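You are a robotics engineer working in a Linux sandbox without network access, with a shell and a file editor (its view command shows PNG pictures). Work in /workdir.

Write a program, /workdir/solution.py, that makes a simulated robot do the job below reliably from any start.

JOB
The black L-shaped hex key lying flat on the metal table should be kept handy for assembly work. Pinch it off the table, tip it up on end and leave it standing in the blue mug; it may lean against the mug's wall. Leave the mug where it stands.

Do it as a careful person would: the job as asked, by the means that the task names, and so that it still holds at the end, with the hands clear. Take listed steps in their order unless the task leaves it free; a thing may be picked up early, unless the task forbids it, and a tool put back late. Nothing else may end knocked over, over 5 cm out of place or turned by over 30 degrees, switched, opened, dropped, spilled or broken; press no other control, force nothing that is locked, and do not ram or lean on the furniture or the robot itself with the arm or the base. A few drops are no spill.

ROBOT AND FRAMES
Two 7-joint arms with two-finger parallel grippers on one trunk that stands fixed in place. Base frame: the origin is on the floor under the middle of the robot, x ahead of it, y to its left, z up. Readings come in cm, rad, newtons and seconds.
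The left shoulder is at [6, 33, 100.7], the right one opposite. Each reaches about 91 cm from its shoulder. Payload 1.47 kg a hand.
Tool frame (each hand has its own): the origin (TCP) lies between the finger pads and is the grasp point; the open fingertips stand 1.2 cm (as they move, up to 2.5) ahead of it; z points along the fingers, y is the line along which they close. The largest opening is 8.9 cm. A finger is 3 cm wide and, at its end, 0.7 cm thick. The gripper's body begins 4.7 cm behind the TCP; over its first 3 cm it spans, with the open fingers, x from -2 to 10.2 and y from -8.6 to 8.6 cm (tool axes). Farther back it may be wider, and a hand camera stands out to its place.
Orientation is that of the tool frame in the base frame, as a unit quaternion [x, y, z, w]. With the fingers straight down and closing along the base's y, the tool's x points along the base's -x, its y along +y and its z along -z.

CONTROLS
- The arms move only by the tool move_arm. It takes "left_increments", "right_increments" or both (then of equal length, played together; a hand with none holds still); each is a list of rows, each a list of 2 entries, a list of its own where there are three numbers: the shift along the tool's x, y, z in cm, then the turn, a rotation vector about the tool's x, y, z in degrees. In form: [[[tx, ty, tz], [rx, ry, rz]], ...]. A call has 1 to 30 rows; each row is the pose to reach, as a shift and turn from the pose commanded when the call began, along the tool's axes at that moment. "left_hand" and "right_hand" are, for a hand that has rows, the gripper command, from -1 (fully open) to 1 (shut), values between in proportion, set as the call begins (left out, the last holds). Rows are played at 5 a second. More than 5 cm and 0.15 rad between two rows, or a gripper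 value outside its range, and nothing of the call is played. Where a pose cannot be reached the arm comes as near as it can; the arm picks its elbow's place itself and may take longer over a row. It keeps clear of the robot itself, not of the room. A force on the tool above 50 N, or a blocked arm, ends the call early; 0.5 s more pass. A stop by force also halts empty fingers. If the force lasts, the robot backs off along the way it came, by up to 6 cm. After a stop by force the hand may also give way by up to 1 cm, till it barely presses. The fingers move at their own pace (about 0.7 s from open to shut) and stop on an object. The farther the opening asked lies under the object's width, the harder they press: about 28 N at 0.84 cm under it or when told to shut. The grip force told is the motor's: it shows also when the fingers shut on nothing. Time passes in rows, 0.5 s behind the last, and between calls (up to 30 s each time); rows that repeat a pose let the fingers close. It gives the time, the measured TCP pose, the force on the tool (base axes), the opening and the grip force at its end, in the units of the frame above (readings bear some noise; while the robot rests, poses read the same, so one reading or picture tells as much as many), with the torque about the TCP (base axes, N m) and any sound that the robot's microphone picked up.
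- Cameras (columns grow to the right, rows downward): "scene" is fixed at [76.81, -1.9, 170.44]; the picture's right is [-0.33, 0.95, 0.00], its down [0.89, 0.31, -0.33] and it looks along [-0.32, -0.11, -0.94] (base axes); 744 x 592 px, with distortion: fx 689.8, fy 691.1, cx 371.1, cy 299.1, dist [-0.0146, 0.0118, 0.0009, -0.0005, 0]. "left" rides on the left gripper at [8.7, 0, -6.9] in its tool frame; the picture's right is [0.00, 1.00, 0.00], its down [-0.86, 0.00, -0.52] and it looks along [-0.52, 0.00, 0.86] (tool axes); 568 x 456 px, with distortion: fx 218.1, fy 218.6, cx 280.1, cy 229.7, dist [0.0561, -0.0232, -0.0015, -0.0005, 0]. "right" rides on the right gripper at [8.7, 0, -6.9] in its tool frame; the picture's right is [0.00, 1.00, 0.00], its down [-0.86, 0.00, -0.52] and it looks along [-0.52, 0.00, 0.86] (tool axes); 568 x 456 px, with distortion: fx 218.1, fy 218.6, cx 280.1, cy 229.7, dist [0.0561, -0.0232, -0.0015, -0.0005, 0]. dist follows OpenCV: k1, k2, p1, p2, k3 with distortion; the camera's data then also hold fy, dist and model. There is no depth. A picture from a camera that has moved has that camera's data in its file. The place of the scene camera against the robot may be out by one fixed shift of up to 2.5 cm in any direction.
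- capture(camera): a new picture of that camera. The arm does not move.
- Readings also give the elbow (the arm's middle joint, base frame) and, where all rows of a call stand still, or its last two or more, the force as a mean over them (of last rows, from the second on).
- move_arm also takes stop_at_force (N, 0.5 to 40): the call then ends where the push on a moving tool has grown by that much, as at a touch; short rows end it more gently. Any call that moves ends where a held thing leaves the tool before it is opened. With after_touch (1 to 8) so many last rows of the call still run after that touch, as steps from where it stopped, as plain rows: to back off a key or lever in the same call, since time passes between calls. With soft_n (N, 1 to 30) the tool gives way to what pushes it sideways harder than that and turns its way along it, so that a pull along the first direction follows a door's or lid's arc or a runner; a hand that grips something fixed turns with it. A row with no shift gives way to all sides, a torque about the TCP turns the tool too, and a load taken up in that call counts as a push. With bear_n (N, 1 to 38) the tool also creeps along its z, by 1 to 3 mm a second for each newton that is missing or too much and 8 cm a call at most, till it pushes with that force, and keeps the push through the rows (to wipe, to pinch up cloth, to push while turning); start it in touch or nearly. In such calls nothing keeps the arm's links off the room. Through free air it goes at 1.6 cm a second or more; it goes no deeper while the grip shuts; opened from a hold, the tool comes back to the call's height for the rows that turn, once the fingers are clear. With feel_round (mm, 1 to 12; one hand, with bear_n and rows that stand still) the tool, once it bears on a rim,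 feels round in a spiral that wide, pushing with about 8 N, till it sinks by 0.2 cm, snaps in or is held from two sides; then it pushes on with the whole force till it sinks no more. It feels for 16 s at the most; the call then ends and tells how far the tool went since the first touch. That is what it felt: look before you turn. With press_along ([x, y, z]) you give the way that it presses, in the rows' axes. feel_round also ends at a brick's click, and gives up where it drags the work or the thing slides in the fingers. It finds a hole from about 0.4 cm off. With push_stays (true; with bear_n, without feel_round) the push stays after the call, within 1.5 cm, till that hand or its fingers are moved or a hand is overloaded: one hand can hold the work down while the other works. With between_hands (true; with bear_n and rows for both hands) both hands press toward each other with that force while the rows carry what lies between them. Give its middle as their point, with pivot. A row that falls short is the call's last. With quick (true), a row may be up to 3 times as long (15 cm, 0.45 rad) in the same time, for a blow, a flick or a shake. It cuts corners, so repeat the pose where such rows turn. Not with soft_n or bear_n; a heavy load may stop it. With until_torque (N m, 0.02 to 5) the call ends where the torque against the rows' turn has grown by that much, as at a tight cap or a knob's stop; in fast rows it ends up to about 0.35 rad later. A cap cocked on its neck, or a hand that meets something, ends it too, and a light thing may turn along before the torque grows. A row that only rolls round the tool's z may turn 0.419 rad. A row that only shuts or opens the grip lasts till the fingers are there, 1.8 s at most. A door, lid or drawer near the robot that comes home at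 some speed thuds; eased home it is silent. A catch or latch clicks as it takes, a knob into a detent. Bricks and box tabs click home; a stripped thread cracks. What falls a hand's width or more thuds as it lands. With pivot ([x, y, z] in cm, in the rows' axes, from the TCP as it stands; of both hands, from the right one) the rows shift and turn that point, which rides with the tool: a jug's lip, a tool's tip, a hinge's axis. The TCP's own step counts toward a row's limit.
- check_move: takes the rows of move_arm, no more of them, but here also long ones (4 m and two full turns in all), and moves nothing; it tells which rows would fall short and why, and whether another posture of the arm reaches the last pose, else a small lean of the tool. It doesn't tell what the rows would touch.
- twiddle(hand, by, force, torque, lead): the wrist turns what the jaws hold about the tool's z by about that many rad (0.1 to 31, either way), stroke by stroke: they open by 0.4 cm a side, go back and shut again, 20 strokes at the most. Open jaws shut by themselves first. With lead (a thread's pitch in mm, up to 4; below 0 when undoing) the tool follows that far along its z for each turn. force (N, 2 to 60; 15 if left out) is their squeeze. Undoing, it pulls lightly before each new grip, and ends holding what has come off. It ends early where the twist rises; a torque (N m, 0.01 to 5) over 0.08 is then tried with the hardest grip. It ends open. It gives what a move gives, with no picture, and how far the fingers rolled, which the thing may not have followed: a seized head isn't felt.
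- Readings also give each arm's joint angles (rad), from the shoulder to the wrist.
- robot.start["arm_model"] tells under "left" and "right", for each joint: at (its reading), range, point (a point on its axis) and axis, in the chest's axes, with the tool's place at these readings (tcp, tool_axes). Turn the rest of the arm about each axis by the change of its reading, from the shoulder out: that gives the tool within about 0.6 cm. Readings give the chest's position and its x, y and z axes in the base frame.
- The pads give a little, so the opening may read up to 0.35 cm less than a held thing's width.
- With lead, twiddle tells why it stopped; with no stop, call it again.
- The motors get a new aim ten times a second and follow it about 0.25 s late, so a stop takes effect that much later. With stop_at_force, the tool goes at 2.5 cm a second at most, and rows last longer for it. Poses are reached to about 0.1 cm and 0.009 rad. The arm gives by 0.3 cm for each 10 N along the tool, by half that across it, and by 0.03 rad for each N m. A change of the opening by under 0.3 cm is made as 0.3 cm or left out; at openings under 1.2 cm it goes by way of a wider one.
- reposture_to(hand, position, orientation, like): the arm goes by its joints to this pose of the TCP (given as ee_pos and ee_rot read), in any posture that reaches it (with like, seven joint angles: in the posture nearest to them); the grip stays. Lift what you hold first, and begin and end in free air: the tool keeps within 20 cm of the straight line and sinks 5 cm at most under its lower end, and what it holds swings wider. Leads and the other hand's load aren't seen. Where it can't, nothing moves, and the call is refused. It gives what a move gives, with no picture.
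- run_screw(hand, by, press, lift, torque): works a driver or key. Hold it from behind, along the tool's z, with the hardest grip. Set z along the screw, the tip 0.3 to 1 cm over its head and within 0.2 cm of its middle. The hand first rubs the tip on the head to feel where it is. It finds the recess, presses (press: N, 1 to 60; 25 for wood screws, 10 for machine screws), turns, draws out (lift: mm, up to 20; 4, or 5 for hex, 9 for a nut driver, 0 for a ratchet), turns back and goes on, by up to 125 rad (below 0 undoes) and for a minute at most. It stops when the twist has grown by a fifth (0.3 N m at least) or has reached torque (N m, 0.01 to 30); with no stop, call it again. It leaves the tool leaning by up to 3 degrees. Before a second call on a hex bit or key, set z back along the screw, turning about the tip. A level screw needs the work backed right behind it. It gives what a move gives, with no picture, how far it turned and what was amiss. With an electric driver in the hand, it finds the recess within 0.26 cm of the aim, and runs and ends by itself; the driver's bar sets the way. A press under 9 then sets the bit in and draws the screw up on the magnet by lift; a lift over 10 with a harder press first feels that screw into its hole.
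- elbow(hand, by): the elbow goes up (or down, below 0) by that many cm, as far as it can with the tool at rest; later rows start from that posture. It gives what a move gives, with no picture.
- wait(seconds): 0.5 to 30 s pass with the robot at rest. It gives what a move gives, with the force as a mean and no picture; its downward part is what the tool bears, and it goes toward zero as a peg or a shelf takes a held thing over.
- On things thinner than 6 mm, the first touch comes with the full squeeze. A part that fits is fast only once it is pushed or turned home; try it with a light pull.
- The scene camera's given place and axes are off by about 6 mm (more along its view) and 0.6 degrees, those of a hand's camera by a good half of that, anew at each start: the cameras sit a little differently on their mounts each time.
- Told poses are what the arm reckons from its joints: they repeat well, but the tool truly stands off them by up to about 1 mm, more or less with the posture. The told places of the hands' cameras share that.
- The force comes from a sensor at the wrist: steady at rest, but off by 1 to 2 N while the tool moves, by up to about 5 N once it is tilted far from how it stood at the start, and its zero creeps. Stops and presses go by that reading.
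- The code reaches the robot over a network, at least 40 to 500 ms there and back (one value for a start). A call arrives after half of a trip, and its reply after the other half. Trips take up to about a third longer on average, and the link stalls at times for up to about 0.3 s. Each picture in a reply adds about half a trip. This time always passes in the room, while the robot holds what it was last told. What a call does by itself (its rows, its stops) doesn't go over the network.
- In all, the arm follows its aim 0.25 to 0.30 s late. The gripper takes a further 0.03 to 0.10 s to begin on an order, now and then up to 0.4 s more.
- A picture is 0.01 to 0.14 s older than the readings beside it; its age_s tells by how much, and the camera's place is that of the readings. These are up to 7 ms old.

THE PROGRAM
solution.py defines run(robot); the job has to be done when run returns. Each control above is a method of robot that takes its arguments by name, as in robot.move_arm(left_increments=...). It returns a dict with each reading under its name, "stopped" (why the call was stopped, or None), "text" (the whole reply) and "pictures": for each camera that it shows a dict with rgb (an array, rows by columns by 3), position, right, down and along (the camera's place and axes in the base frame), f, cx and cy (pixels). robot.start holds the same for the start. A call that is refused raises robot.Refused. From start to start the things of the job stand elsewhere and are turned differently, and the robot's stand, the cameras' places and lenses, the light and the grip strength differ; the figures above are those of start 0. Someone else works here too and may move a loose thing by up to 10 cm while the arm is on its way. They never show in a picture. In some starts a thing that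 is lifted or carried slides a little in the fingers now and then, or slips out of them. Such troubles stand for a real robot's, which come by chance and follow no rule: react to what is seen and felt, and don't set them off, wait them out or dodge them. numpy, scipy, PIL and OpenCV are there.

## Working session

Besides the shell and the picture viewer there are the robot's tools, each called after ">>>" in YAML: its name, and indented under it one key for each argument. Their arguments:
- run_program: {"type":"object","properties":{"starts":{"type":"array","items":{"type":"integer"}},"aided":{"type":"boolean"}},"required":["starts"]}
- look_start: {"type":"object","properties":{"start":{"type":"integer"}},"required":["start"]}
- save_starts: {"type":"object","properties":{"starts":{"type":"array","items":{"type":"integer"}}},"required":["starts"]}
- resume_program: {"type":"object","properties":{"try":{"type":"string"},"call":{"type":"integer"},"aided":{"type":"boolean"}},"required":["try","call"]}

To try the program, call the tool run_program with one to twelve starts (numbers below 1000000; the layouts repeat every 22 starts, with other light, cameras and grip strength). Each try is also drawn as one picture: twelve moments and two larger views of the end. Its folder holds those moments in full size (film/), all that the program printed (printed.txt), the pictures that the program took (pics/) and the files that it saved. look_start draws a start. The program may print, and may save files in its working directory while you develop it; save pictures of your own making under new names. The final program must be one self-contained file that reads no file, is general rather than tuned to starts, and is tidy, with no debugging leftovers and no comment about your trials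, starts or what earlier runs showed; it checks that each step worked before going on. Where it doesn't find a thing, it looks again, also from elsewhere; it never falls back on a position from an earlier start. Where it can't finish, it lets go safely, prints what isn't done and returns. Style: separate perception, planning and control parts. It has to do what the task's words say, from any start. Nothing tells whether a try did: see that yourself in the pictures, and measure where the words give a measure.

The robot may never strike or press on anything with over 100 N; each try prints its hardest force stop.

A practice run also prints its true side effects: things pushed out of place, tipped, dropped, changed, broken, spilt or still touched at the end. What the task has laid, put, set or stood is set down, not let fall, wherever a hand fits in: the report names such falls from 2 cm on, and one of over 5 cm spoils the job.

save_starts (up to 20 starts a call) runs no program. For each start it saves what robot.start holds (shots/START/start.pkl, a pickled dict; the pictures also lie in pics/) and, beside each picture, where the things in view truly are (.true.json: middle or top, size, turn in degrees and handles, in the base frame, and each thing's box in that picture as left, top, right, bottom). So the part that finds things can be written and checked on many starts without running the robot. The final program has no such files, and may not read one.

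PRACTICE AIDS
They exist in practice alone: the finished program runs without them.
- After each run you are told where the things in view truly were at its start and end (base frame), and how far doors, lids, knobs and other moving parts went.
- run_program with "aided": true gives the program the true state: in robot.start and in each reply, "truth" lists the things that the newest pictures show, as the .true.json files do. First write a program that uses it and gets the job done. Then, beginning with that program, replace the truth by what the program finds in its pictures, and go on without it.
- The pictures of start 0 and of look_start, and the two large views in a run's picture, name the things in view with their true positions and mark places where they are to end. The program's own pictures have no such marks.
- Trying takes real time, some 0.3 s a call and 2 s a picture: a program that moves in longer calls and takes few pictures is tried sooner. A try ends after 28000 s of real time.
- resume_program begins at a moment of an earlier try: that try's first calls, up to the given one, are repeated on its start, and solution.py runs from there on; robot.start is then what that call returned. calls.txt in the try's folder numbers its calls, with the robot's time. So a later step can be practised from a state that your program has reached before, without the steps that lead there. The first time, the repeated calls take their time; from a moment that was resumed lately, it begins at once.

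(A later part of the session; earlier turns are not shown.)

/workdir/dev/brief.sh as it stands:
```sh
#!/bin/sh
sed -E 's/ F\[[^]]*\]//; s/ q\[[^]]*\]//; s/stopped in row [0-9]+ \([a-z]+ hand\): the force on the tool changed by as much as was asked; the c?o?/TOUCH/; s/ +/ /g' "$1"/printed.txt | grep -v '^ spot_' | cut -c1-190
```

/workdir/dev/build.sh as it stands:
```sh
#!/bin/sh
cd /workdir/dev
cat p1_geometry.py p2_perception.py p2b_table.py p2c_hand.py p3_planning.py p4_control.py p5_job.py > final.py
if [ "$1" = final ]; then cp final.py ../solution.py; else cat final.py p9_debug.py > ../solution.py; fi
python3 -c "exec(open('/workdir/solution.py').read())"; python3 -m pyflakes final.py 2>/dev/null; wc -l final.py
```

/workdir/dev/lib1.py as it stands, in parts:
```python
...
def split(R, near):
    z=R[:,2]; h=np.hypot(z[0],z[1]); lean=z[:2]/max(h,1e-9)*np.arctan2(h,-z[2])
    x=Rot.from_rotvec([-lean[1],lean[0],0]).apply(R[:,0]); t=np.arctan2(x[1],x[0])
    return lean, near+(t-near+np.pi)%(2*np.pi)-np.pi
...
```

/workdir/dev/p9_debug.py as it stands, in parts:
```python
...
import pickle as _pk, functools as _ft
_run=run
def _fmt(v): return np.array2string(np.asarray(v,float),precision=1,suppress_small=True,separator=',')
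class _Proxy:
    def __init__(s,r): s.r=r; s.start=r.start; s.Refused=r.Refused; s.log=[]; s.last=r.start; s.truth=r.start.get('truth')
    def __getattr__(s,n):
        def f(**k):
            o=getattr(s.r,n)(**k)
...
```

```bash
cd /workdir; head -c 1500 runs/007_start11/calls.txt; echo; grep -n "held" runs/007_start*/printed.txt | cut -c1-260 | grep -v "left the tool"
```

```text
1 4.6 s reposture_to
2 6.6 s move_arm
3 9.6 s reposture_to
4 11.6 s move_arm
5 12.0 s capture
6 19.2 s move_arm
7 19.5 s capture
8 20.8 s capture
9 24.6 s move_arm
10 29.4 s move_arm
11 30.9 s move_arm
12 31.1 s capture
13 33.1 s move_arm
14 34.5 s move_arm
15 36.9 s move_arm
16 39.0 s move_arm
17 41.1 s move_arm
18 46.6 s move_arm
19 47.0 s capture
20 47.5 s capture
21 52.6 s move_arm
22 55.0 s move_arm
23 57.7 s move_arm
24 59.5 s move_arm
25 62.3 s move_arm
26 67.2 s move_arm
27 70.4 s move_arm
28 74.7 s move_arm
29 78.5 s move_arm
30 78.7 s capture
31 79.7 s capture
32 83.3 s move_arm
33 88.1 s move_arm
34 89.7 s move_arm
35 90.0 s capture
36 91.8 s move_arm
37 93.2 s move_arm
38 96.2 s move_arm
39 98.0 s move_arm
40 100.0 s move_arm
41 100.3 s capture
42 105.9 s move_arm
43 107.5 s move_arm
44 111.3 s move_arm
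45 114.9 s move_arm
46 117.0 s move_arm
47 117.2 s capture
48 122.8 s move_arm
49 126.2 s move_arm
50 126.5 s capture
51 127.7 s capture
52 130.7 s move_arm
53 135.5 s move_arm
54 137.1 s move_arm
55 137.4 s capture
56 139.9 s move_arm
57 142.1 s move_arm
58 145.2 s move_arm
59 147.2 s move_arm
60 149.2 s move_arm
61 154.2 s move_arm
62 154.4 s capture
63 159.5 s move_arm
64 161.7 s move_arm
65 164.2 s move_arm
66 166.0 s move_arm
67 168.8 s move_arm
68 173.7 s move_arm
69 177.5 s move_arm
70 181.2 s move_arm
71 184.8 s move_arm
72 185.1 s capture
73 188.4 s move_arm
74 193.2 s move_arm
75 194.8 s move_arm
76 195.1 s capture
77 196.7 s move_arm
78 198.1 s move_arm

runs/007_start10/printed.txt:102:    measure_held_key pose([-2.43 -0.02  1.23] x[ 0.71 -0.01  0.7 ] y[ 0.02 -1.   -0.03])
runs/007_start10/printed.txt:109:    measure_held_key pose([-2.33  0.07  1.33] x[ 0.71 -0.01  0.7 ] y[ 0.01 -1.   -0.03])
runs/007_start10/printed.txt:113:    measure_held_key pose([-2.36  0.05  1.32] x[ 0.72 -0.01  0.7 ] y[ 0.01 -1.   -0.02])
runs/007_start10/printed.txt:117:    measure_held_key pose([-2.4   0.06  1.27] x[ 0.71 -0.01  0.7 ] y[ 0.01 -1.   -0.02])
runs/007_start10/printed.txt:121:    measure_held_key pose([-2.37  0.06  1.29] x[ 0.71 -0.01  0.7 ] y[ 0.02 -1.   -0.03])
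runs/007_start11/printed.txt:88:    measure_held_key pose([-2.43  0.03  1.21] x[0.7  0.   0.71] y[ 0.03 -1.   -0.03])
runs/007_start11/printed.txt:172:    measure_held_key pose([-2.39  0.07  1.22] x[ 0.69 -0.01  0.72] y[ 0.02  1.   -0.01])
runs/007_start11/printed.txt:295:    measure_held_key pose([-2.88 -0.03  0.98] x[0.76 0.01 0.65] y[ 0.03 -1.   -0.02])
runs/007_start11/printed.txt:302:    measure_held_key pose([-2.83  0.16  1.02] x[0.76 0.01 0.66] y[ 0.03 -1.   -0.02])
runs/007_start11/printed.txt:308:    measure_held_key pose([-2.85  0.21  1.02] x[0.76 0.   0.65] y[ 0.03 -1.   -0.04])
runs/007_start11/printed.txt:314:    measure_held_key pose([-2.86  0.2   0.98] x[0.75 0.   0.66] y[ 0.03 -1.   -0.03])
runs/007_start11/printed.txt:320:    measure_held_key pose([-2.88  0.23  0.99] x[0.76 0.   0.65] y[ 0.04 -1.   -0.04])
runs/007_start11/printed.txt:326:    measure_held_key pose([-2.87  0.25  0.99] x[0.76 0.   0.65] y[ 0.04 -1.   -0.04])
runs/007_start4/printed.txt:75:    measure_held_key pose([-2.16  0.02  1.68] x[ 0.8  -0.    0.61] y[ 0.02 -1.   -0.03])
runs/007_start4/printed.txt:82:    measure_held_key pose([-2.11  0.04  1.72] x[0.8  0.01 0.6 ] y[ 0.01 -1.    0.01])
runs/007_start4/printed.txt:87:    measure_held_key pose([-1.37  0.08  2.31] x[0.66 0.   0.75] y[ 0.03 -1.   -0.02])
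runs/007_start4/printed.txt:91:Setback: this hand cannot reach the mug with the key held so.
runs/007_start4/printed.txt:139:    measure_held_key pose([-2.49 -0.02  1.17] x[0.71 0.01 0.7 ] y[ 0.03 -1.   -0.02])
runs/007_start4/printed.txt:146:    measure_held_key pose([-2.47 -0.15  1.24] x[0.72 0.01 0.69] y[ 0.02 -1.   -0.01])
runs/007_start4/printed.txt:150:    measure_held_key pose([-2.41 -0.18  1.25] x[0.71 0.01 0.7 ] y[ 0.05 -1.   -0.04])
runs/007_start5/printed.txt:83:    measure_held_key pose([-2.45 -0.01  1.15] x[0.69 0.01 0.72] y[ 0.05 -1.   -0.03])
runs/007_start5/printed.txt:91:    measure_held_key pose([-2.38 -0.03  1.28] x[0.71 0.01 0.7 ] y[ 0.02 -1.   -0.  ])
runs/007_start5/printed.txt:97:    measure_held_key pose([-2.37 -0.04  1.29] x[0.71 0.01 0.7 ] y[ 0.02 -1.   -0.  ])
runs/007_start6/printed.txt:68:    measure_held_key pose([-2.45 -0.03  1.24] x[0.72 0.01 0.69] y[ 0.04 -1.   -0.02])
runs/007_start6/printed.txt:75:    measure_held_key pose([-2.4   0.06  1.12] x[0.67 0.02 0.74] y[ 0.1  -0.99 -0.06])
runs/007_start6/printed.txt:81:    measure_held_key pose([-2.56  0.01  1.04] x[0.69 0.03 0.72] y[ 0.13 -0.99 -0.09])
runs/007_start7/printed.txt:36:    measure_held_key pose([-2.47 -0.03  1.16] x[0.7  0.   0.71] y[ 0.04 -1.   -0.04])
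runs/007_start7/printed.txt:43:    measure_held_key pose([-2.45  0.06  1.14] x[0.69 0.01 0.72] y[ 0.02 -1.   -0.01])
runs/007_start7/printed.txt:49:    measure_held_key pose([-2.47  0.08  1.15] x[0.7  0.   0.72] y[ 0.02 -1.   -0.02])
runs/007_start8/printed.txt:69:    measure_held_key pose([-2.43 -0.02  1.78] x[0.9  0.   0.43] y[ 0.01 -1.   -0.02])
runs/007_start8/printed.txt:77:    measure_held_key pose([-2.44  0.01  1.78] x[0.91 0.01 0.42] y[ 0.02 -1.   -0.02])
runs/007_start8/printed.txt:81:    measure_held_key pose([-2.49  0.06  1.76] x[0.91 0.01 0.42] y[ 0.01 -1.   -0.01])
runs/007_start9/printed.txt:175:    measure_held_key pose([-2.43 -0.    1.19] x[0.7  0.01 0.72] y[ 0.04 -1.   -0.03])
runs/007_start9/printed.txt:181:    measure_held_key pose([-2.36 -0.09  1.23] x[0.69 0.01 0.73] y[ 0.03 -1.   -0.01])
runs/007_start9/printed.txt:187:    measure_held_key pose([-2.39 -0.11  1.22] x[0.69 0.01 0.72] y[ 0.02 -1.    0.  ])
```

```bash
cd /workdir/dev; python3 - <<'E'
s=open('p9_debug.py').read()
s=s.replace("_run=run\n","""_run=run
import builtins as _b
_lf=open('log.txt','w')
def _log(*a): _b.print(*a,file=_lf,flush=True)
def print(*a): _log(*a); _b.print(*a)
""")
head,tail=s.split("def _fmt",1)
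tail=tail.replace("print(","_log(")
open('p9_debug.py','w').write(head+"def _fmt"+tail)
s=open('brief.sh').read().replace('printed.txt','log.txt'); open('brief.sh','w').write(s)
E
./build.sh; head -12 p9_debug.py
```

```text
1219 final.py


# ---------------- development logging ----------------
import pickle as _pk, functools as _ft
_run=run
import builtins as _b
_lf=open('log.txt','w')
def _log(*a): _b.print(*a,file=_lf,flush=True)
def print(*a): _log(*a); _b.print(*a)
def _fmt(v): return np.array2string(np.asarray(v,float),precision=1,suppress_small=True,separator=',')
class _Proxy:
    def __init__(s,r): s.r=r; s.start=r.start; s.Refused=r.Refused; s.log=[]; s.last=r.start; s.truth=r.start.get('truth')
```

>>> run_program:
  starts: [12,13,14,15,16,17,18,19,20,21]
  aided: true

```text
start 12: the program ran to its end; ended at 80 s after 33 calls; force stops 0; side effects: none; picture: runs/008_start12/film.png
truly, at the start (base frame, cm): large hex key middle [75.3, -5.1, 85.3], turned -86.0 degrees; mug top [73.3, -20.0, 85.7], turned -85.0 degrees
truly, at the end (base frame, cm): large hex key middle [74.3, -21.3, 90.4], turned 162.0 degrees; mug top [73.3, -20.0, 85.7], turned -85.0 degrees
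The hex key stands in the mug.

start 13: the program ran to its end; ended at 183 s after 75 calls; force stops 0; side effects: none; picture: runs/008_start13/film.png
truly, at the start (base frame, cm): large hex key middle [79.7, 6.7, 85.3], turned -75.0 degrees; mug top [63.8, -51.5, 85.7], turned -72.0 degrees; mug middle [64.4, -53.2, 89.7], turned -72.0 degrees
truly, at the end (base frame, cm): large hex key middle [63.6, -50.6, 90.0], turned -118.0 degrees; mug middle [64.4, -53.2, 89.7], turned -72.0 degrees
truly, parts that move: cabinet latch turns from 0 (shut) to 90 (open) degrees: -0 at the start, -0 to -0 on the way, -0 at the end; waffle iron lid turns from 0 (shut) to 100 (open) degrees: -0 at the start, -0 to -0 on the way, -0 at the end; browning dial turns from 0 (shut) to 240 (open) degrees: 0 at the start, 0 to 0 on the way, 0 at the end
Setback: the key is not in the fingers.
The hex key stands in the mug.

start 14: the program ran to its end; ended at 78 s after 32 calls; force stops 0; side effects: none; picture: runs/008_start14/film.png
truly, at the start (base frame, cm): large hex key middle [82.1, 12.2, 85.3], turned 40.0 degrees; mug top [75.4, -38.9, 85.7], turned 13.0 degrees
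truly, at the end (base frame, cm): large hex key middle [76.3, -39.3, 90.2], turned -140.0 degrees; mug top [75.4, -38.9, 85.7], turned 13.0 degrees
truly, parts that move: cabinet latch turns from 0 (shut) to 90 (open) degrees: -0 at the start, -0 to -0 on the way, -0 at the end; control cabinet door turns from 0 (shut) to 115 (open) degrees: 0 at the start, 0 to 0 on the way, 0 at the end; waffle iron lid turns from 0 (shut) to 100 (open) degrees: -0 at the start, -0 to -0 on the way, -0 at the end; browning dial turns from 0 (shut) to 240 (open) degrees: 0 at the start, 0 to 0 on the way, 0 at the end
The hex key stands in the mug.

start 15: the program ran to its end; ended at 222 s after 92 calls; force stops 0; side effects: none; picture: runs/008_start15/film.png
truly, at the start (base frame, cm): large hex key middle [73.2, 16.4, 85.3], turned -165.0 degrees; mug top [75.4, -9.6, 85.7], turned 87.0 degrees
truly, at the end (base frame, cm): large hex key middle [75.6, -8.8, 90.2], turned -92.0 degrees; mug top [75.4, -9.6, 85.7], turned 87.0 degrees
truly, parts that move: cabinet latch turns from 0 (shut) to 90 (open) degrees: -0 at the start, -0 to -0 on the way, -0 at the end; control cabinet door turns from 0 (shut) to 115 (open) degrees: 0 at the start, 0 to 0 on the way, 0 at the end
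Setback: the key is not under the fingers.
Setback: the key is not in the fingers.
The hex key stands in the mug.

start 16: the program ran to its end; ended at 185 s after 81 calls; force stops 0; side effects: none; picture: runs/008_start16/film.png
truly, at the start (base frame, cm): large hex key middle [78.9, -8.7, 85.3], turned -136.0 degrees; mug top [76.9, -28.8, 85.7], turned 149.0 degrees
truly, at the end (base frame, cm): large hex key middle [77.1, -29.3, 90.4], turned 169.0 degrees; mug top [76.9, -28.8, 85.7], turned 149.0 degrees
truly, parts that move: cabinet latch turns from 0 (shut) to 90 (open) degrees: -0 at the start, -0 to -0 on the way, -0 at the end; control cabinet door turns from 0 (shut) to 115 (open) degrees: 0 at the start, 0 to 0 on the way, 0 at the end; browning dial turns from 0 (shut) to 240 (open) degrees: 0 at the start, 0 to 0 on the way, 0 at the end; waffle iron lid turns from 0 (shut) to 100 (open) degrees: -0 at the start, -0 to -0 on the way, -0 at the end
The hex key stands in the mug.

start 17: the program ran to its end; ended at 126 s after 56 calls; force stops 0; side effects: none; picture: runs/008_start17/film.png
truly, at the start (base frame, cm): large hex key middle [76.7, 17.6, 85.3], turned 151.0 degrees; mug top [77.1, -24.3, 85.7], turned -32.0 degrees
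truly, at the end (base frame, cm): large hex key middle [77.8, -24.6, 90.2], turned -149.0 degrees; mug top [77.1, -24.3, 85.7], turned -32.0 degrees
truly, parts that move: cabinet latch turns from 0 (shut) to 90 (open) degrees: -0 at the start, -0 to -0 on the way, -0 at the end; control cabinet door turns from 0 (shut) to 115 (open) degrees: 0 at the start, 0 to 0 on the way, 0 at the end
The hex key stands in the mug.

start 18: the program ran to its end; ended at 166 s after 66 calls; force stops 0; side effects: none; picture: runs/008_start18/film.png
truly, at the start (base frame, cm): large hex key middle [61.6, 25.2, 85.3], turned 125.0 degrees; mug top [63.7, 10.3, 85.7], turned -129.0 degrees; mug middle [62.6, 8.9, 89.7], turned -129.0 degrees
truly, at the end (base frame, cm): large hex key middle [64.8, 9.6, 90.3], turned -173.0 degrees; mug top [63.7, 10.3, 85.7], turned -129.0 degrees
truly, parts that move: cabinet latch turns from 0 (shut) to 90 (open) degrees: -0 at the start, -0 to -0 on the way, -0 at the end; control cabinet door turns from 0 (shut) to 115 (open) degrees: 0 at the start, 0 to 0 on the way, 0 at the end; near organiser lid turns from 0 (shut) to 105 (open) degrees: -0 at the start, -0 to -0 on the way, -0 at the end; near organiser front clip turns from 0 (shut) to 75 (open) degrees: 0 at the start, 0 to 0 on the way, 0 at the end
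Setback: the key is not under the fingers.
The hex key stands in the mug.

start 19: the program ran to its end; ended at 74 s after 30 calls; force stops 0; side effects: none; picture: runs/008_start19/film.png
truly, at the start (base frame, cm): large hex key middle [73.3, 19.4, 85.3], turned -74.0 degrees; mug top [68.7, 4.8, 85.7], turned 146.0 degrees; mug middle [67.2, 5.8, 89.7], turned 146.0 degrees
truly, at the end (base frame, cm): large hex key middle [69.9, 4.3, 90.3], turned -176.0 degrees; mug top [68.7, 4.8, 85.7], turned 146.0 degrees
truly, parts that move: cabinet latch turns from 0 (shut) to 90 (open) degrees: -0 at the start, -0 to -0 on the way, -0 at the end; control cabinet door turns from 0 (shut) to 115 (open) degrees: 0 at the start, 0 to 0 on the way, 0 at the end
The hex key stands in the mug.

start 20: the program ran to its end; ended at 555 s after 241 calls; force stops 0; side effects: none; picture: runs/008_start20/film.png
truly, at the start (base frame, cm): large hex key middle [65.3, -16.1, 85.3], turned 71.0 degrees; mug top [74.3, -31.3, 85.7], turned -101.0 degrees; mug middle [73.9, -33.1, 89.7], turned -101.0 degrees
truly, at the end (base frame, cm): large hex key middle [62.3, -10.6, 83.9], turned 142.0 degrees; mug top [74.3, -31.3, 85.7], turned -101.0 degrees
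truly, parts that move: waffle iron lid turns from 0 (shut) to 100 (open) degrees: -0 at the start, -0 to -0 on the way, -0 at the end; browning dial turns from 0 (shut) to 240 (open) degrees: 0 at the start, 0 to 0 on the way, 0 at the end
Setback: the key is not under the fingers.
Setback: the key is not in the fingers.
Setback: the key is no longer where it was seen.
Setback: the key is no longer where it was seen.
Setback: the key is not to be seen.
Setback: the key is not to be seen.
Setback: the key is not in the fingers.
Setback: the key is not to be seen.
Setback: the key is not to be seen.
Setback: the key is not to be seen.
Not done: the hex key does not stand in the mug.

start 21: the program ran to its end; ended at 75 s after 33 calls; force stops 0; side effects: none; picture: runs/008_start21/film.png
truly, at the start (base frame, cm): large hex key middle [66.6, 2.8, 85.3], turned 43.0 degrees; mug top [77.7, -20.5, 85.7], turned -143.0 degrees
truly, at the end (base frame, cm): large hex key middle [78.9, -20.7, 90.1], turned -166.0 degrees; mug top [77.7, -20.5, 85.7], turned -143.0 degrees
truly, parts that move: control cabinet door turns from 0 (shut) to 115 (open) degrees: 0 at the start, 0 to 0 on the way, 0 at the end
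The hex key stands in the mug.
```

View /workdir/runs/008_start20/film.png

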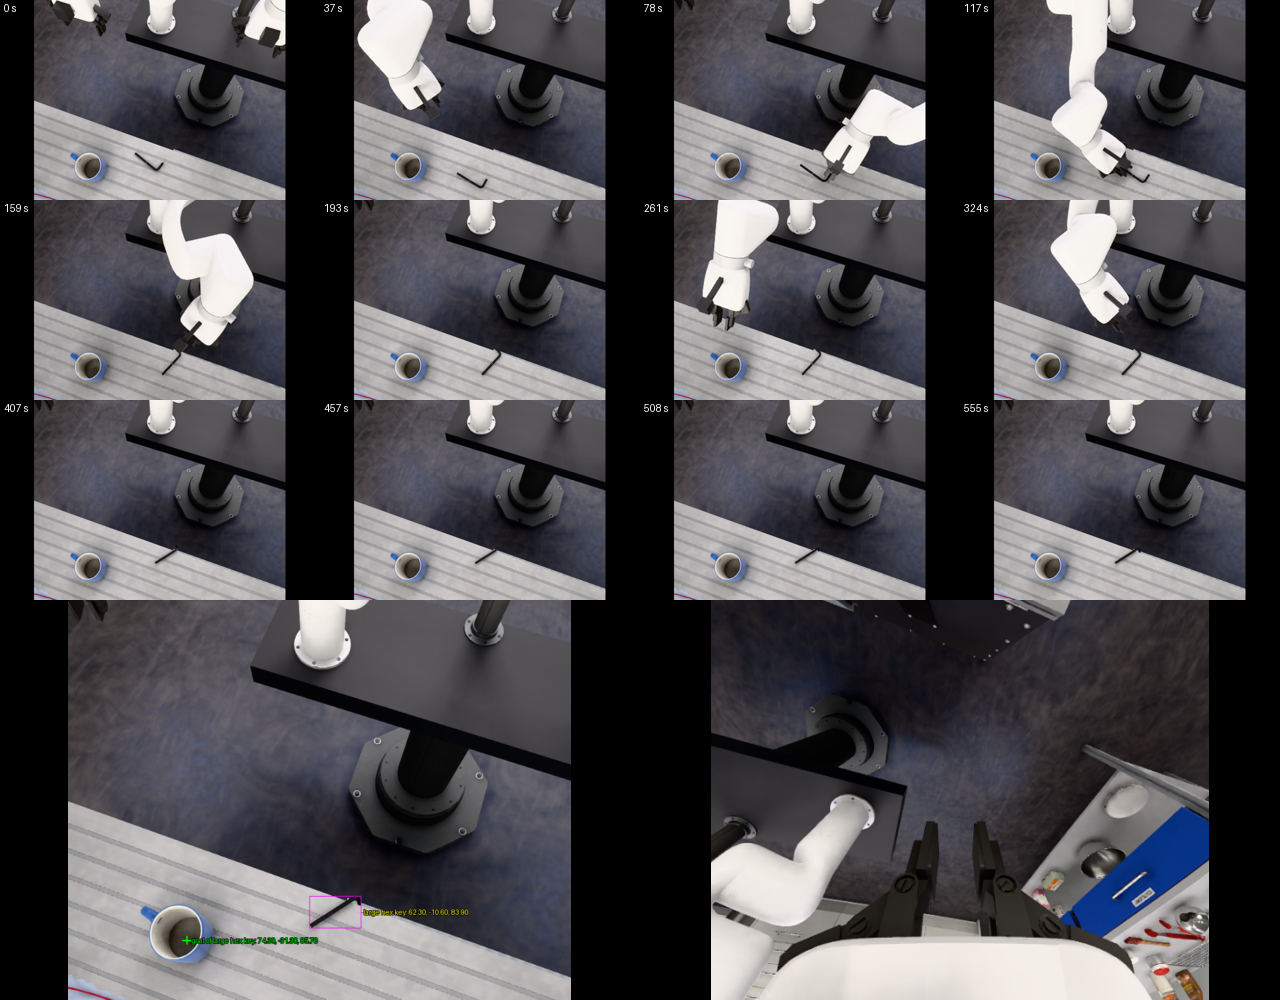

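```bash
cd /workdir; dev/brief.sh runs/008_start20 | grep -v 'measure_mug\|camera_shift' | sed 's/ MUG .*//' | cut -c1-170 | head -130
```

```text
 > survey
 2 repo l n0 f -> [ 39. , 55.6,115.7] w8.88 KEY [65.3, -16.1, 85.3] y71.0 t0 z[85.0, 85.6]
 5 move l n4 f -> [ 39. , 55.6,115.7] w2.37 KEY [65.3, -16.1, 85.3] y71.0 t0 z[85.0, 85.6]
 9 repo r n0 f -> [ 39. ,-55.7,115.7] w8.88 KEY [65.3, -16.1, 85.3] y71.0 t0 z[85.0, 85.6]
 12 move r n4 f -> [ 39. ,-55.6,115.7] w2.44 KEY [65.3, -16.1, 85.3] y71.0 t0 z[85.0, 85.6]
 pic 0 scene KEY [65.3, -16.1, 85.3] y71.0 t0 z[85.0, 85.6]
 measure_key key([ 65.3,-17.4, 85.3],72,1) 1.0
 > approach
 best_pinch right(2.1,0.0,f0,p40)
 18 move r n20 f -> [ 62.2,-26.8,101.9] w2.44 KEY [65.3, -16.1, 85.3] y71.0 t0 z[85.0, 85.6]
 pic 1 right KEY [65.3, -16.1, 85.3] y71.0 t0 z[85.0, 85.6]
 measure_key key([ 66.5,-16.7, 85.3],71,1) 1.0
 best_pinch right(5.3,0.0,f0,p25)
 21 move r n4 f -> [ 64.6,-22.3,102. ] w2.44 KEY [65.3, -16.1, 85.3] y71.0 t0 z[85.0, 85.6]
 pic 2 right KEY [65.3, -16.1, 85.3] y71.0 t0 z[85.0, 85.6]
 measure_key key([ 66.6,-16.7, 85.3],71,1) 1.0
 pic 3 scene KEY [65.3, -16.1, 85.3] y71.0 t0 z[85.0, 85.6]
 best_pinch right(5.3,0.0,f0,p25)
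 > pinch_key
 25 move r n3 f -> [ 66.9,-15.8,102. ] w2.44 KEY [65.3, -16.1, 85.3] y71.0 t0 z[85.0, 85.6]
 29 move r n20 f4.0 -> [ 66.9,-15.7, 92. ] w2.44 KEY [65.3, -16.1, 85.3] y71.0 t0 z[85.0, 85.6]
 31 move r n3 f4.0 -> [ 66.9,-15.6, 90.5] w2.44 KEY [70.3, -13.2, 85.3] y79.0 t0 z[85.0, 85.6]
 pic 4 right KEY [70.3, -13.2, 85.3] y79.0 t0 z[85.0, 85.6]
 measure_key key([ 68. ,-17.2, 85.3],71,1) 0.05
 track_key None
Setback: the key is not under the fingers.
 > survey
 33 move l n4 f -> [ 39. , 55.6,115.7] w2.37 KEY [70.3, -13.2, 85.3] y79.0 t0 z[85.0, 85.6]
 38 move r n14 f -> [ 57. ,-29.9,104.5] w2.44 KEY [70.3, -13.2, 85.3] y79.0 t0 z[85.0, 85.6]
 41 move r n13 f -> [ 38.9,-55.5,115.8] w2.44 KEY [70.3, -13.2, 85.3] y79.0 t0 z[85.0, 85.6]
 42 move r n4 f -> [ 38.9,-55.4,115.8] w2.44 KEY [70.3, -13.2, 85.3] y79.0 t0 z[85.0, 85.6]
 pic 5 scene KEY [70.3, -13.2, 85.3] y79.0 t0 z[85.0, 85.6]
 measure_key key([ 71.7,-13.5, 85.3],80,1) 1.0
 > approach
 best_pinch left(9.2,2.1,f-90,p50)
 48 move l n15 f -> [ 51.4, 22.4,108.4] w2.37 KEY [70.3, -13.2, 85.3] y79.0 t0 z[85.0, 85.6]
 51 move l n14 f -> [ 62.6, -7.2,102. ] w2.37 KEY [70.3, -13.2, 85.3] y79.0 t0 z[85.0, 85.6]
 pic 6 left KEY [70.3, -13.2, 85.3] y79.0 t0 z[85.0, 85.6]
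 measure_key key([ 71.7,-13.6, 85.3],79,1) 1.0
 best_pinch left(9.2,2.1,f-90,p50)
 > pinch_key
 54 move l n3 f -> [ 69.5, -8.5,101.8] w2.37 KEY [70.3, -13.2, 85.3] y79.0 t0 z[85.0, 85.6]
 59 move l n20 f4.0 -> [69.5,-8.5,91.8] w2.37 KEY [70.3, -13.2, 85.3] y79.0 t0 z[85.0, 85.6]
 60 move l n3 f4.0 -> [69.6,-8.5,90.4] w2.37 KEY [70.3, -13.2, 85.3] y79.0 t0 z[85.0, 85.6]
 pic 7 left KEY [70.3, -13.2, 85.3] y79.0 t0 z[85.0, 85.6]
 measure_key key([ 71.7,-13.6, 85.3],79,1) 0.94
 track_key key([ 71.7,-13.6, 85.3],79,1)
 62 move l n2 f -> [69.5,-8.5,89.8] w2.37 KEY [70.3, -13.2, 85.3] y79.0 t0 z[85.0, 85.6]
 64 move l n3 f4.0 -> [69.5,-8.6,88.5] w2.37 KEY [70.3, -13.2, 85.3] y79.0 t0 z[85.0, 85.6]
 66 move l n15 f2.0 -> [69.6,-8.5,87.8] w2.37 TOUCH KEY [70.3, -13.2, 85.3] y79.0 t0 z[85.0, 85.6]
 lower -0.07
 68 move l n4 f -> [69.6,-8.5,87.8] w0.69 KEY [70.3, -13.1, 85.3] y79.0 t0 z[85.0, 85.6]
 70 move l n6 f -> [69.6,-8.5,90.8] w0.69 KEY [70.3, -13.1, 88.4] y79.0 t0 z[88.1, 88.7]
 > lay_down
 73 move l n9 f -> [ 65.7, -2.4,101.8] w0.69 KEY [66.1, -7.0, 99.1] y75.0 t4 z[98.5, 99.7]
 pic 8 left KEY [66.1, -7.0, 99.1] y75.0 t4 z[98.5, 99.7]
 78 move l n20 f4.0 -> [65.7,-2.3,91.9] w0.69 KEY [66.1, -6.9, 89.2] y75.0 t4 z[88.6, 89.8]
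 81 move l n7 f4.0 -> [65.8,-2.3,88.5] w0.69 KEY [66.2, -6.9, 85.8] y75.0 t4 z[85.2, 86.4]
 83 move l n15 f2.5 -> [65.8,-2.3,87.8] w0.69 TOUCH KEY [66.2, -7.0, 85.3] y75.0 t0 z[85.0, 85.6]
 lower -0.06
 85 move l n4 f -> [65.8,-2.3,87.8] w2.39 KEY [66.2, -7.0, 85.3] y75.0 t0 z[85.0, 85.6]
 88 move l n10 f -> [ 65.7, -2.2,101.8] w2.39 KEY [66.2, -7.0, 85.3] y75.0 t0 z[85.0, 85.6]
 > approach
 best_pinch right(1.6,0.0,f0,p45)
 92 move l n14 f -> [ 52.3, 26.7,108.7] w2.39 KEY [66.2, -7.0, 85.3] y75.0 t0 z[85.0, 85.6]
 96 move l n14 f -> [ 39. , 55.5,115.8] w2.39 KEY [66.2, -7.0, 85.3] y75.0 t0 z[85.0, 85.6]
 99 move r n11 f -> [ 51.9,-36.6,108.8] w2.44 KEY [66.2, -7.0, 85.3] y75.0 t0 z[85.0, 85.6]
 102 move r n11 f -> [ 64.7,-18. ,102. ] w2.44 KEY [66.2, -7.0, 85.3] y75.0 t0 z[85.0, 85.6]
 pic 9 right KEY [66.2, -7.0, 85.3] y75.0 t0 z[85.0, 85.6]
 measure_key key([67.4,-7.4,85.3],74,1) 1.0
 pic 10 scene KEY [66.2, -7.0, 85.3] y75.0 t0 z[85.0, 85.6]
 best_pinch right(1.6,0.0,f0,p45)
 > pinch_key
 106 move r n4 f -> [ 66.5,-10.9,101.8] w2.44 KEY [66.2, -7.0, 85.3] y75.0 t0 z[85.0, 85.6]
 110 move r n20 f4.0 -> [ 66.3,-11. , 92. ] w2.44 KEY [66.2, -7.0, 85.3] y75.0 t0 z[85.0, 85.6]
 112 move r n3 f4.0 -> [ 66.5,-11. , 90.4] w2.44 KEY [66.2, -7.0, 85.3] y75.0 t0 z[85.0, 85.6]
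 pic 11 right KEY [66.2, -7.0, 85.3] y75.0 t0 z[85.0, 85.6]
 measure_key key([67.5,-7.5,85.3],75,1) 1.0
 track_key key([67.5,-7.5,85.3],75,1)
 114 move r n2 f -> [ 66.5,-11.1, 89.9] w2.44 KEY [66.2, -7.0, 85.3] y75.0 t0 z[85.0, 85.6]
 115 move r n3 f4.0 -> [ 66.6,-11.1, 88.6] w2.44 KEY [66.2, -7.0, 85.3] y75.0 t0 z[85.0, 85.6]
 117 move r n15 f2.0 -> [ 66.5,-11.1, 87.9] w2.44 TOUCH KEY [66.2, -7.0, 85.3] y75.0 t0 z[85.0, 85.6]
 lower -0.03
 119 move r n4 f -> [ 66.5,-11.1, 87.9] w0.71 KEY [66.2, -7.0, 85.3] y75.0 t0 z[85.0, 85.6]
 121 move r n6 f -> [ 66.5,-11. , 90.8] w0.71 KEY [66.2, -6.9, 88.3] y75.0 t0 z[88.0, 88.6]
 pic 12 right KEY [66.2, -6.9, 88.3] y75.0 t0 z[88.0, 88.6]
 measure_held_key pose([-2.4 -0.02 1.18] x[ 0.69 -0. 0.73] y[ 0.04 -1. -0.04])
 > stand_in_mug
 > bring_to_mug
 126 move r n16 f -> [ 67. ,-12.4,106.9] w0.71 KEY [67.0, -8.2, 104.4] y64.0 t9 z[103.7, 105.2]
 127 move r n15 f -> [ 67.6,-13.9,107. ] w0.00 stopped in row 6 (right hand): the held thing left the tool; the commanded pose is now the KEY [63.7, -9.7, 85.3] y155.0 t1
Setback: the key is not in the fingers.
 > survey
 129 move l n4 f -> [ 39.1, 55.5,115.8] w2.39 KEY [63.7, -9.8, 85.3] y156.0 t0 z[85.0, 85.6]
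 132 move r n11 f -> [ 53.3,-34.6,111.4] w0.00 KEY [63.7, -9.8, 85.3] y156.0 t0 z[85.0, 85.6]
 135 move r n11 f -> [ 39. ,-55.6,115.7] w0.00 KEY [63.7, -9.8, 85.3] y156.0 t0 z[85.0, 85.6]
 138 move r n4 f -> [ 39. ,-55.7,115.7] w2.39 KEY [63.7, -9.8, 85.3] y156.0 t0 z[85.0, 85.6]
 pic 13 scene KEY [63.7, -9.8, 85.3] y156.0 t0 z[85.0, 85.6]
 key_stands_in_mug False
 pic 14 scene KEY [63.7, -9.8, 85.3] y156.0 t0 z[85.0, 85.6]
 key_stands_in_mug False
 143 move l n15 f -> [ 64. , 33. ,109.1] w2.39 KEY [63.7, -9.8, 85.3] y156.0 t0 z[85.0, 85.6]
 pic 15 left KEY [63.7, -9.8, 85.3] y156.0 t0 z[85.0, 85.6]
 measure_key key([64.2,-8.4,85.3],156,1) 0.95
 > approach
 best_pinch right(6.3,0.0,f180,p15)
 149 repo l n0 f -> [ 39.1, 55.5,115.7] w2.39 KEY [63.7, -9.8, 85.3] y156.0 t0 z[85.0, 85.6]
 152 move r n12 f -> [ 47.9,-30.4,108.8] w2.39 KEY [63.7, -9.8, 85.3] y156.0 t0 z[85.0, 85.6]
 156 move r n12 f -> [ 57.1, -5.2,102. ] w2.39 KEY [63.7, -9.8, 85.3] y156.0 t0 z[85.0, 85.6]
 pic 16 right KEY [63.7, -9.8, 85.3] y156.0 t0 z[85.0, 85.6]
Setback: the key is no longer where it was seen.
 > survey
 159 move l n4 f -> [ 39. , 55.6,115.7] w2.39 KEY [63.7, -9.8, 85.3] y156.0 t0 z[85.0, 85.6]
 162 move r n12 f -> [ 48.1,-30.5,108.9] w2.39 KEY [63.7, -9.8, 85.3] y156.0 t0 z[85.0, 85.6]
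 165 move r n12 f -> [ 38.9,-55.6,115.8] w2.39 KEY [63.7, -9.8, 85.3] y156.0 t0 z[85.0, 85.6]
 166 move r n4 f -> [ 38.9,-55.5,115.8] w2.39 KEY [63.7, -9.8, 85.3] y156.0 t0 z[85.0, 85.6]
 pic 17 scene KEY [63.7, -9.8, 85.3] y156.0 t0 z[85.0, 85.6]
 key_stands_in_mug False
 pic 18 scene KEY [63.7, -9.8, 85.3] y156.0 t0 z[85.0, 85.6]
 key_stands_in_mug False
 172 move l n15 f -> [ 64. , 32.9,108.9] w2.39 KEY [63.7, -9.8, 85.3] y156.0 t0 z[85.0, 85.6]
 pic 19 left KEY [63.7, -9.8, 85.3] y156.0 t0 z[85.0, 85.6]
 measure_key key([64.2,-8.5,85.3],156,1) 1.0
 > approach
 best_pinch right(6.3,0.0,f180,p15)
 176 repo l n0 f -> [ 39. , 55.6,115.7] w2.39 KEY [63.7, -9.8, 85.3] y156.0 t0 z[85.0, 85.6]
 179 move r n12 f -> [ 48. ,-30.3,108.8] w2.39 KEY [63.7, -9.8, 85.3] y156.0 t0 z[85.0, 85.6]
 182 move r n12 f -> [ 57.1, -5.2,102. ] w2.39 KEY [63.7, -9.8, 85.3] y156.0 t0 z[85.0, 85.6]
 pic 20 right KEY [63.7, -9.8, 85.3] y156.0 t0 z[85.0, 85.6]
Setback: the key is no longer where it was seen.
```

```bash
cd /workdir; python3 - <<'E'
import pickle,glob,re,os
for d in sorted(glob.glob('runs/00[678]_*'),key=lambda s:int(s.split('start')[1])):
    L=pickle.load(open(d+'/log.pkl','rb'))
    F=[round(e['last'][s+'_gripper_force'],0) for e in L for s in('left','right') if 0.4<e['last'][s+'_grip_width']<1]
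    t=open(d+('/log.txt' if os.path.exists(d+'/log.txt') else '/printed.txt')).read().splitlines()
    ev=[];pin=None;t0=None;prev=None
    for l in t:
        m=re.search(r'best_pinch (\S+)',l)
        if m: pin=m.group(1)
        m=re.match(r'\s+(\d+) move (\w) n(\d+) f\S* -> \[(.*?)\] w([\d.]+)',l)
        if m:
            w=float(m.group(5)); z=float(m.group(4).split(',')[2])
            if prev is not None and prev>2 and w<1.2: t0=int(m.group(1)); ev.append(pin[0]+pin[pin.index('('):].replace(',0.0','')+'w%.2f'%w)
            if 'left the tool' in l: ev[-1]+='**LOST(dt%d z%.0f)'%(int(m.group(1))-t0,z)
            prev=w
    print(d.split('_')[1],sorted(set(F)),' '.join(ev))
E
```

```text
start0 [27.0] l(1.6,f0,p40)w0.71
start1 [27.0, 28.0] l(6.3,f180,p35)w0.75 l(1.1,f0,p35)w0.68 l(1.1,f0,p35)w0.68
start2 [24.0] r(2.1,f0,p40)w0.71
start3 [26.0] r(1.6,f0,p45)w0.72
start4 [24.0] l(6.3,f180,p35)w0.76 l(1.1,f0,p35)w0.69 r(1.6,f0,p45)w0.71
start5 [25.0, 26.0] l(6.3,f180,p35)w0.76 r(1.6,f0,p45)w0.73
start6 [27.0, 28.0] l(1.6,f0,p45)w0.71
start7 [28.0] r(1.6,f0,p45)w0.73
start8 [28.0] l(1.1,f0,p25)w0.67**LOST(dt2 z90) l(1.1,f0,p25)w0.67
start9 [27.0, 28.0] l(6.3,f180,p35)w0.76**LOST(dt1 z90) l(6.3,f180,p35)w0.76 l(1.6,f0,p45)w0.71**LOST(dt2 z91) l(1.6,f0,p45)w0.71
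start10 [27.0, 28.0] l(6.3,f180,p35)w0.76 r(1.6,f0,p45)w0.73
start11 [27.0, 28.0] l(5.3,f0,p35)w0.71 r(1.6,f0,p45)w0.71**LOST(dt8 z103) r(1.6,f0,p45)w0.00 l(5.3,f0,p35)w0.71 r(1.6,f0,p45)w0.71**LOST(dt5 z101) r(1.6,f0,p45)w0.00 l(5.3,f0,p35)w0.71 r(1.6,f0,p45)w0.71**LOST(dt2 z91) r(1.6,f0,p45)w0.00 r(2.1,f0,p40)w0.71
start12 [28.0] l(1.1,f0,p35)w0.66
start13 [27.0, 28.0] l(5.3,f0,p45)w0.72**LOST(dt3 z92) r(9.2,2.1,f90,p50)w0.68 r(1.6,f0,p45)w0.72
start14 [27.0, 28.0] r(1.6,f0,p45)w0.72
start15 [24.0, 25.0] l(6.3,f180,p35)w0.76 l(1.6,f0,p45)w0.72**LOST(dt6 z107) l(1.6,f0,p45)w0.72
start16 [28.0] r(6.3,f180,p35)w0.77 l(5.3,f0,p35)w0.72 r(1.6,f0,p45)w0.72
start17 [27.0, 28.0] l(9.2,2.1,f-90,p30)w0.68 r(1.6,f0,p45)w0.72
start18 [26.0, 27.0] l(6.3,f180,p35)w0.76 l(1.6,f0,p45)w0.71
start19 [28.0] l(1.6,f0,p45)w0.72
start20 [21.0, 22.0] l(9.2,2.1,f-90,p50)w0.69 r(1.6,f0,p45)w0.71**LOST(dt8 z107) r(1.6,f0,p45)w0.00 r(9.2,2.1,f-90,p40)w0.69 r(1.6,f0,p45)w0.71**LOST(dt7 z116) r(1.6,f0,p45)w0.00
start21 [25.0, 26.0] r(1.6,f0,p45)w0.72
```

```bash
cd /workdir; cat /tmp/mont.py; dev/brief.sh runs/008_start20 | grep -v 'measure_mug\|camera_shift' | sed 's/ MUG .*//' | cut -c1-170 | tail -n +131 | grep -v ' move\| repo' | awk '!/key_stands/' | head -70
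```

```text
import pickle,sys,cv2,numpy as np
L=[]
for a in sys.argv[1:]:
    d,ids=a.split(':'); G=pickle.load(open(f'/workdir/runs/{d}/log.pkl','rb'))
    for i in ids.split(','):
        im=np.ascontiguousarray(G[int(i)]['pic']['rgb'][...,::-1]); im=cv2.resize(im,(568,456)); cv2.putText(im,f'{d}:{i}',(5,20),0,0.6,(0,255,255),2); L.append(im)
while len(L)%3: L.append(np.zeros_like(L[0]))
cv2.imwrite('/tmp/a.png',np.vstack([np.hstack(L[i:i+3]) for i in range(0,len(L),3)]))
 > survey
 pic 21 scene KEY [63.7, -9.8, 85.3] y156.0 t0 z[85.0, 85.6]
 pic 22 scene KEY [63.7, -9.8, 85.3] y156.0 t0 z[85.0, 85.6]
 pic 23 left KEY [63.7, -9.8, 85.3] y156.0 t0 z[85.0, 85.6]
 pic 24 left KEY [63.7, -9.8, 85.3] y156.0 t0 z[85.0, 85.6]
 pic 25 right KEY [63.7, -9.8, 85.3] y156.0 t0 z[85.0, 85.6]
 measure_key key([102.4,-46.3, 85.3],-174,1) 0.5
 pic 26 right KEY [63.7, -9.8, 85.3] y156.0 t0 z[85.0, 85.6]
 pic 27 right KEY [63.7, -9.8, 85.3] y156.0 t0 z[85.0, 85.6]
 pic 28 right KEY [63.7, -9.8, 85.3] y156.0 t0 z[85.0, 85.6]
 pic 29 right KEY [63.7, -9.8, 85.3] y156.0 t0 z[85.0, 85.6]
Setback: the key is not to be seen.
 > survey
 pic 30 scene KEY [63.7, -9.8, 85.3] y156.0 t0 z[85.0, 85.6]
 pic 31 scene KEY [63.7, -9.8, 85.3] y156.0 t0 z[85.0, 85.6]
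 pic 32 left KEY [63.7, -9.8, 85.3] y156.0 t0 z[85.0, 85.6]
 pic 33 left KEY [63.7, -9.8, 85.3] y156.0 t0 z[85.0, 85.6]
 pic 34 right KEY [63.7, -9.8, 85.3] y156.0 t0 z[85.0, 85.6]
 measure_key key([102.4,-46.1, 85.3],-174,1) 0.46
 pic 35 right KEY [63.7, -9.8, 85.3] y156.0 t0 z[85.0, 85.6]
 pic 36 right KEY [63.7, -9.8, 85.3] y156.0 t0 z[85.0, 85.6]
 pic 37 right KEY [63.7, -9.8, 85.3] y156.0 t0 z[85.0, 85.6]
 pic 38 right KEY [63.7, -9.8, 85.3] y156.0 t0 z[85.0, 85.6]
Setback: the key is not to be seen.
 > survey
 pic 39 scene KEY [63.7, -9.8, 85.3] y156.0 t0 z[85.0, 85.6]
 pic 40 scene KEY [63.7, -9.8, 85.3] y156.0 t0 z[85.0, 85.6]
 pic 41 left KEY [63.7, -9.8, 85.3] y156.0 t0 z[85.0, 85.6]
 pic 42 left KEY [63.7, -9.8, 85.3] y156.0 t0 z[85.0, 85.6]
 pic 43 right KEY [63.7, -9.8, 85.3] y156.0 t0 z[85.0, 85.6]
 measure_key key([102.6,-46.2, 85.3],-174,1) 0.5
 pic 44 right KEY [63.7, -9.8, 85.3] y156.0 t0 z[85.0, 85.6]
 measure_key key([64.4,-8.3,85.3],156,1) 0.89
 > approach
 best_pinch right(9.2,2.1,f-90,p40)
 pic 45 right KEY [63.7, -9.8, 85.3] y156.0 t0 z[85.0, 85.6]
 measure_key key([64.3,-8.3,85.3],156,1) 0.85
 pic 46 scene KEY [63.7, -9.8, 85.3] y156.0 t0 z[85.0, 85.6]
 best_pinch right(9.2,2.1,f-90,p40)
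 > pinch_key
 pic 47 right KEY [63.7, -9.8, 85.3] y156.0 t0 z[85.0, 85.6]
 measure_key key([64.4,-8.4,85.3],156,1) 0.89
 track_key key([64.4,-8.4,85.3],156,1)
 lower -0.07
 > lay_down
 pic 48 right KEY [66.2, -11.6, 99.0] y60.0 t5 z[98.2, 99.7]
 lower -0.02
 > approach
 best_pinch right(1.6,0.0,f0,p45)
 pic 49 right KEY [66.2, -11.6, 85.3] y60.0 t0 z[85.0, 85.6]
 measure_key key([ 67.3,-12.3, 85.3],59,1) 1.0
 best_pinch right(1.6,0.0,f0,p45)
 > pinch_key
 pic 50 right KEY [66.2, -11.6, 85.3] y60.0 t0 z[85.0, 85.6]
 measure_key key([ 67.4,-12.4, 85.3],60,1) 1.0
 track_key key([ 67.4,-12.4, 85.3],60,1)
 lower -0.04
 pic 51 right KEY [66.2, -11.5, 88.3] y60.0 t0 z[88.0, 88.6]
 measure_held_key pose([-2.42 -0. 1.2 ] x[ 0.7 -0.01 0.72] y[ 0.03 -1. -0.04])
 > stand_in_mug
 > bring_to_mug
Setback: the key is not in the fingers.
 > survey
 pic 52 scene KEY [61.8, -11.2, 84.0] y142.0 t69 z[82.2, 85.8]
 pic 53 scene KEY [61.9, -11.1, 84.0] y142.0 t75 z[82.1, 85.8]
 pic 54 left KEY [62.3, -10.6, 84.0] y142.0 t113 z[82.2, 85.8]
 pic 55 left KEY [62.2, -10.7, 84.0] y142.0 t103 z[82.1, 85.8]
 pic 56 right KEY [61.9, -11.2, 84.0] y142.0 t71 z[82.2, 85.8]
 measure_key key([102.6,-46.2, 85.3],-175,1) 0.44
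 pic 57 right KEY [62.4, -10.6, 84.0] y142.0 t113 z[82.2, 85.8]
```

```bash
cd /workdir; python3 /tmp/mont.py 008_start20:13,15,16,52,57,56
```

```text
(no output)
```

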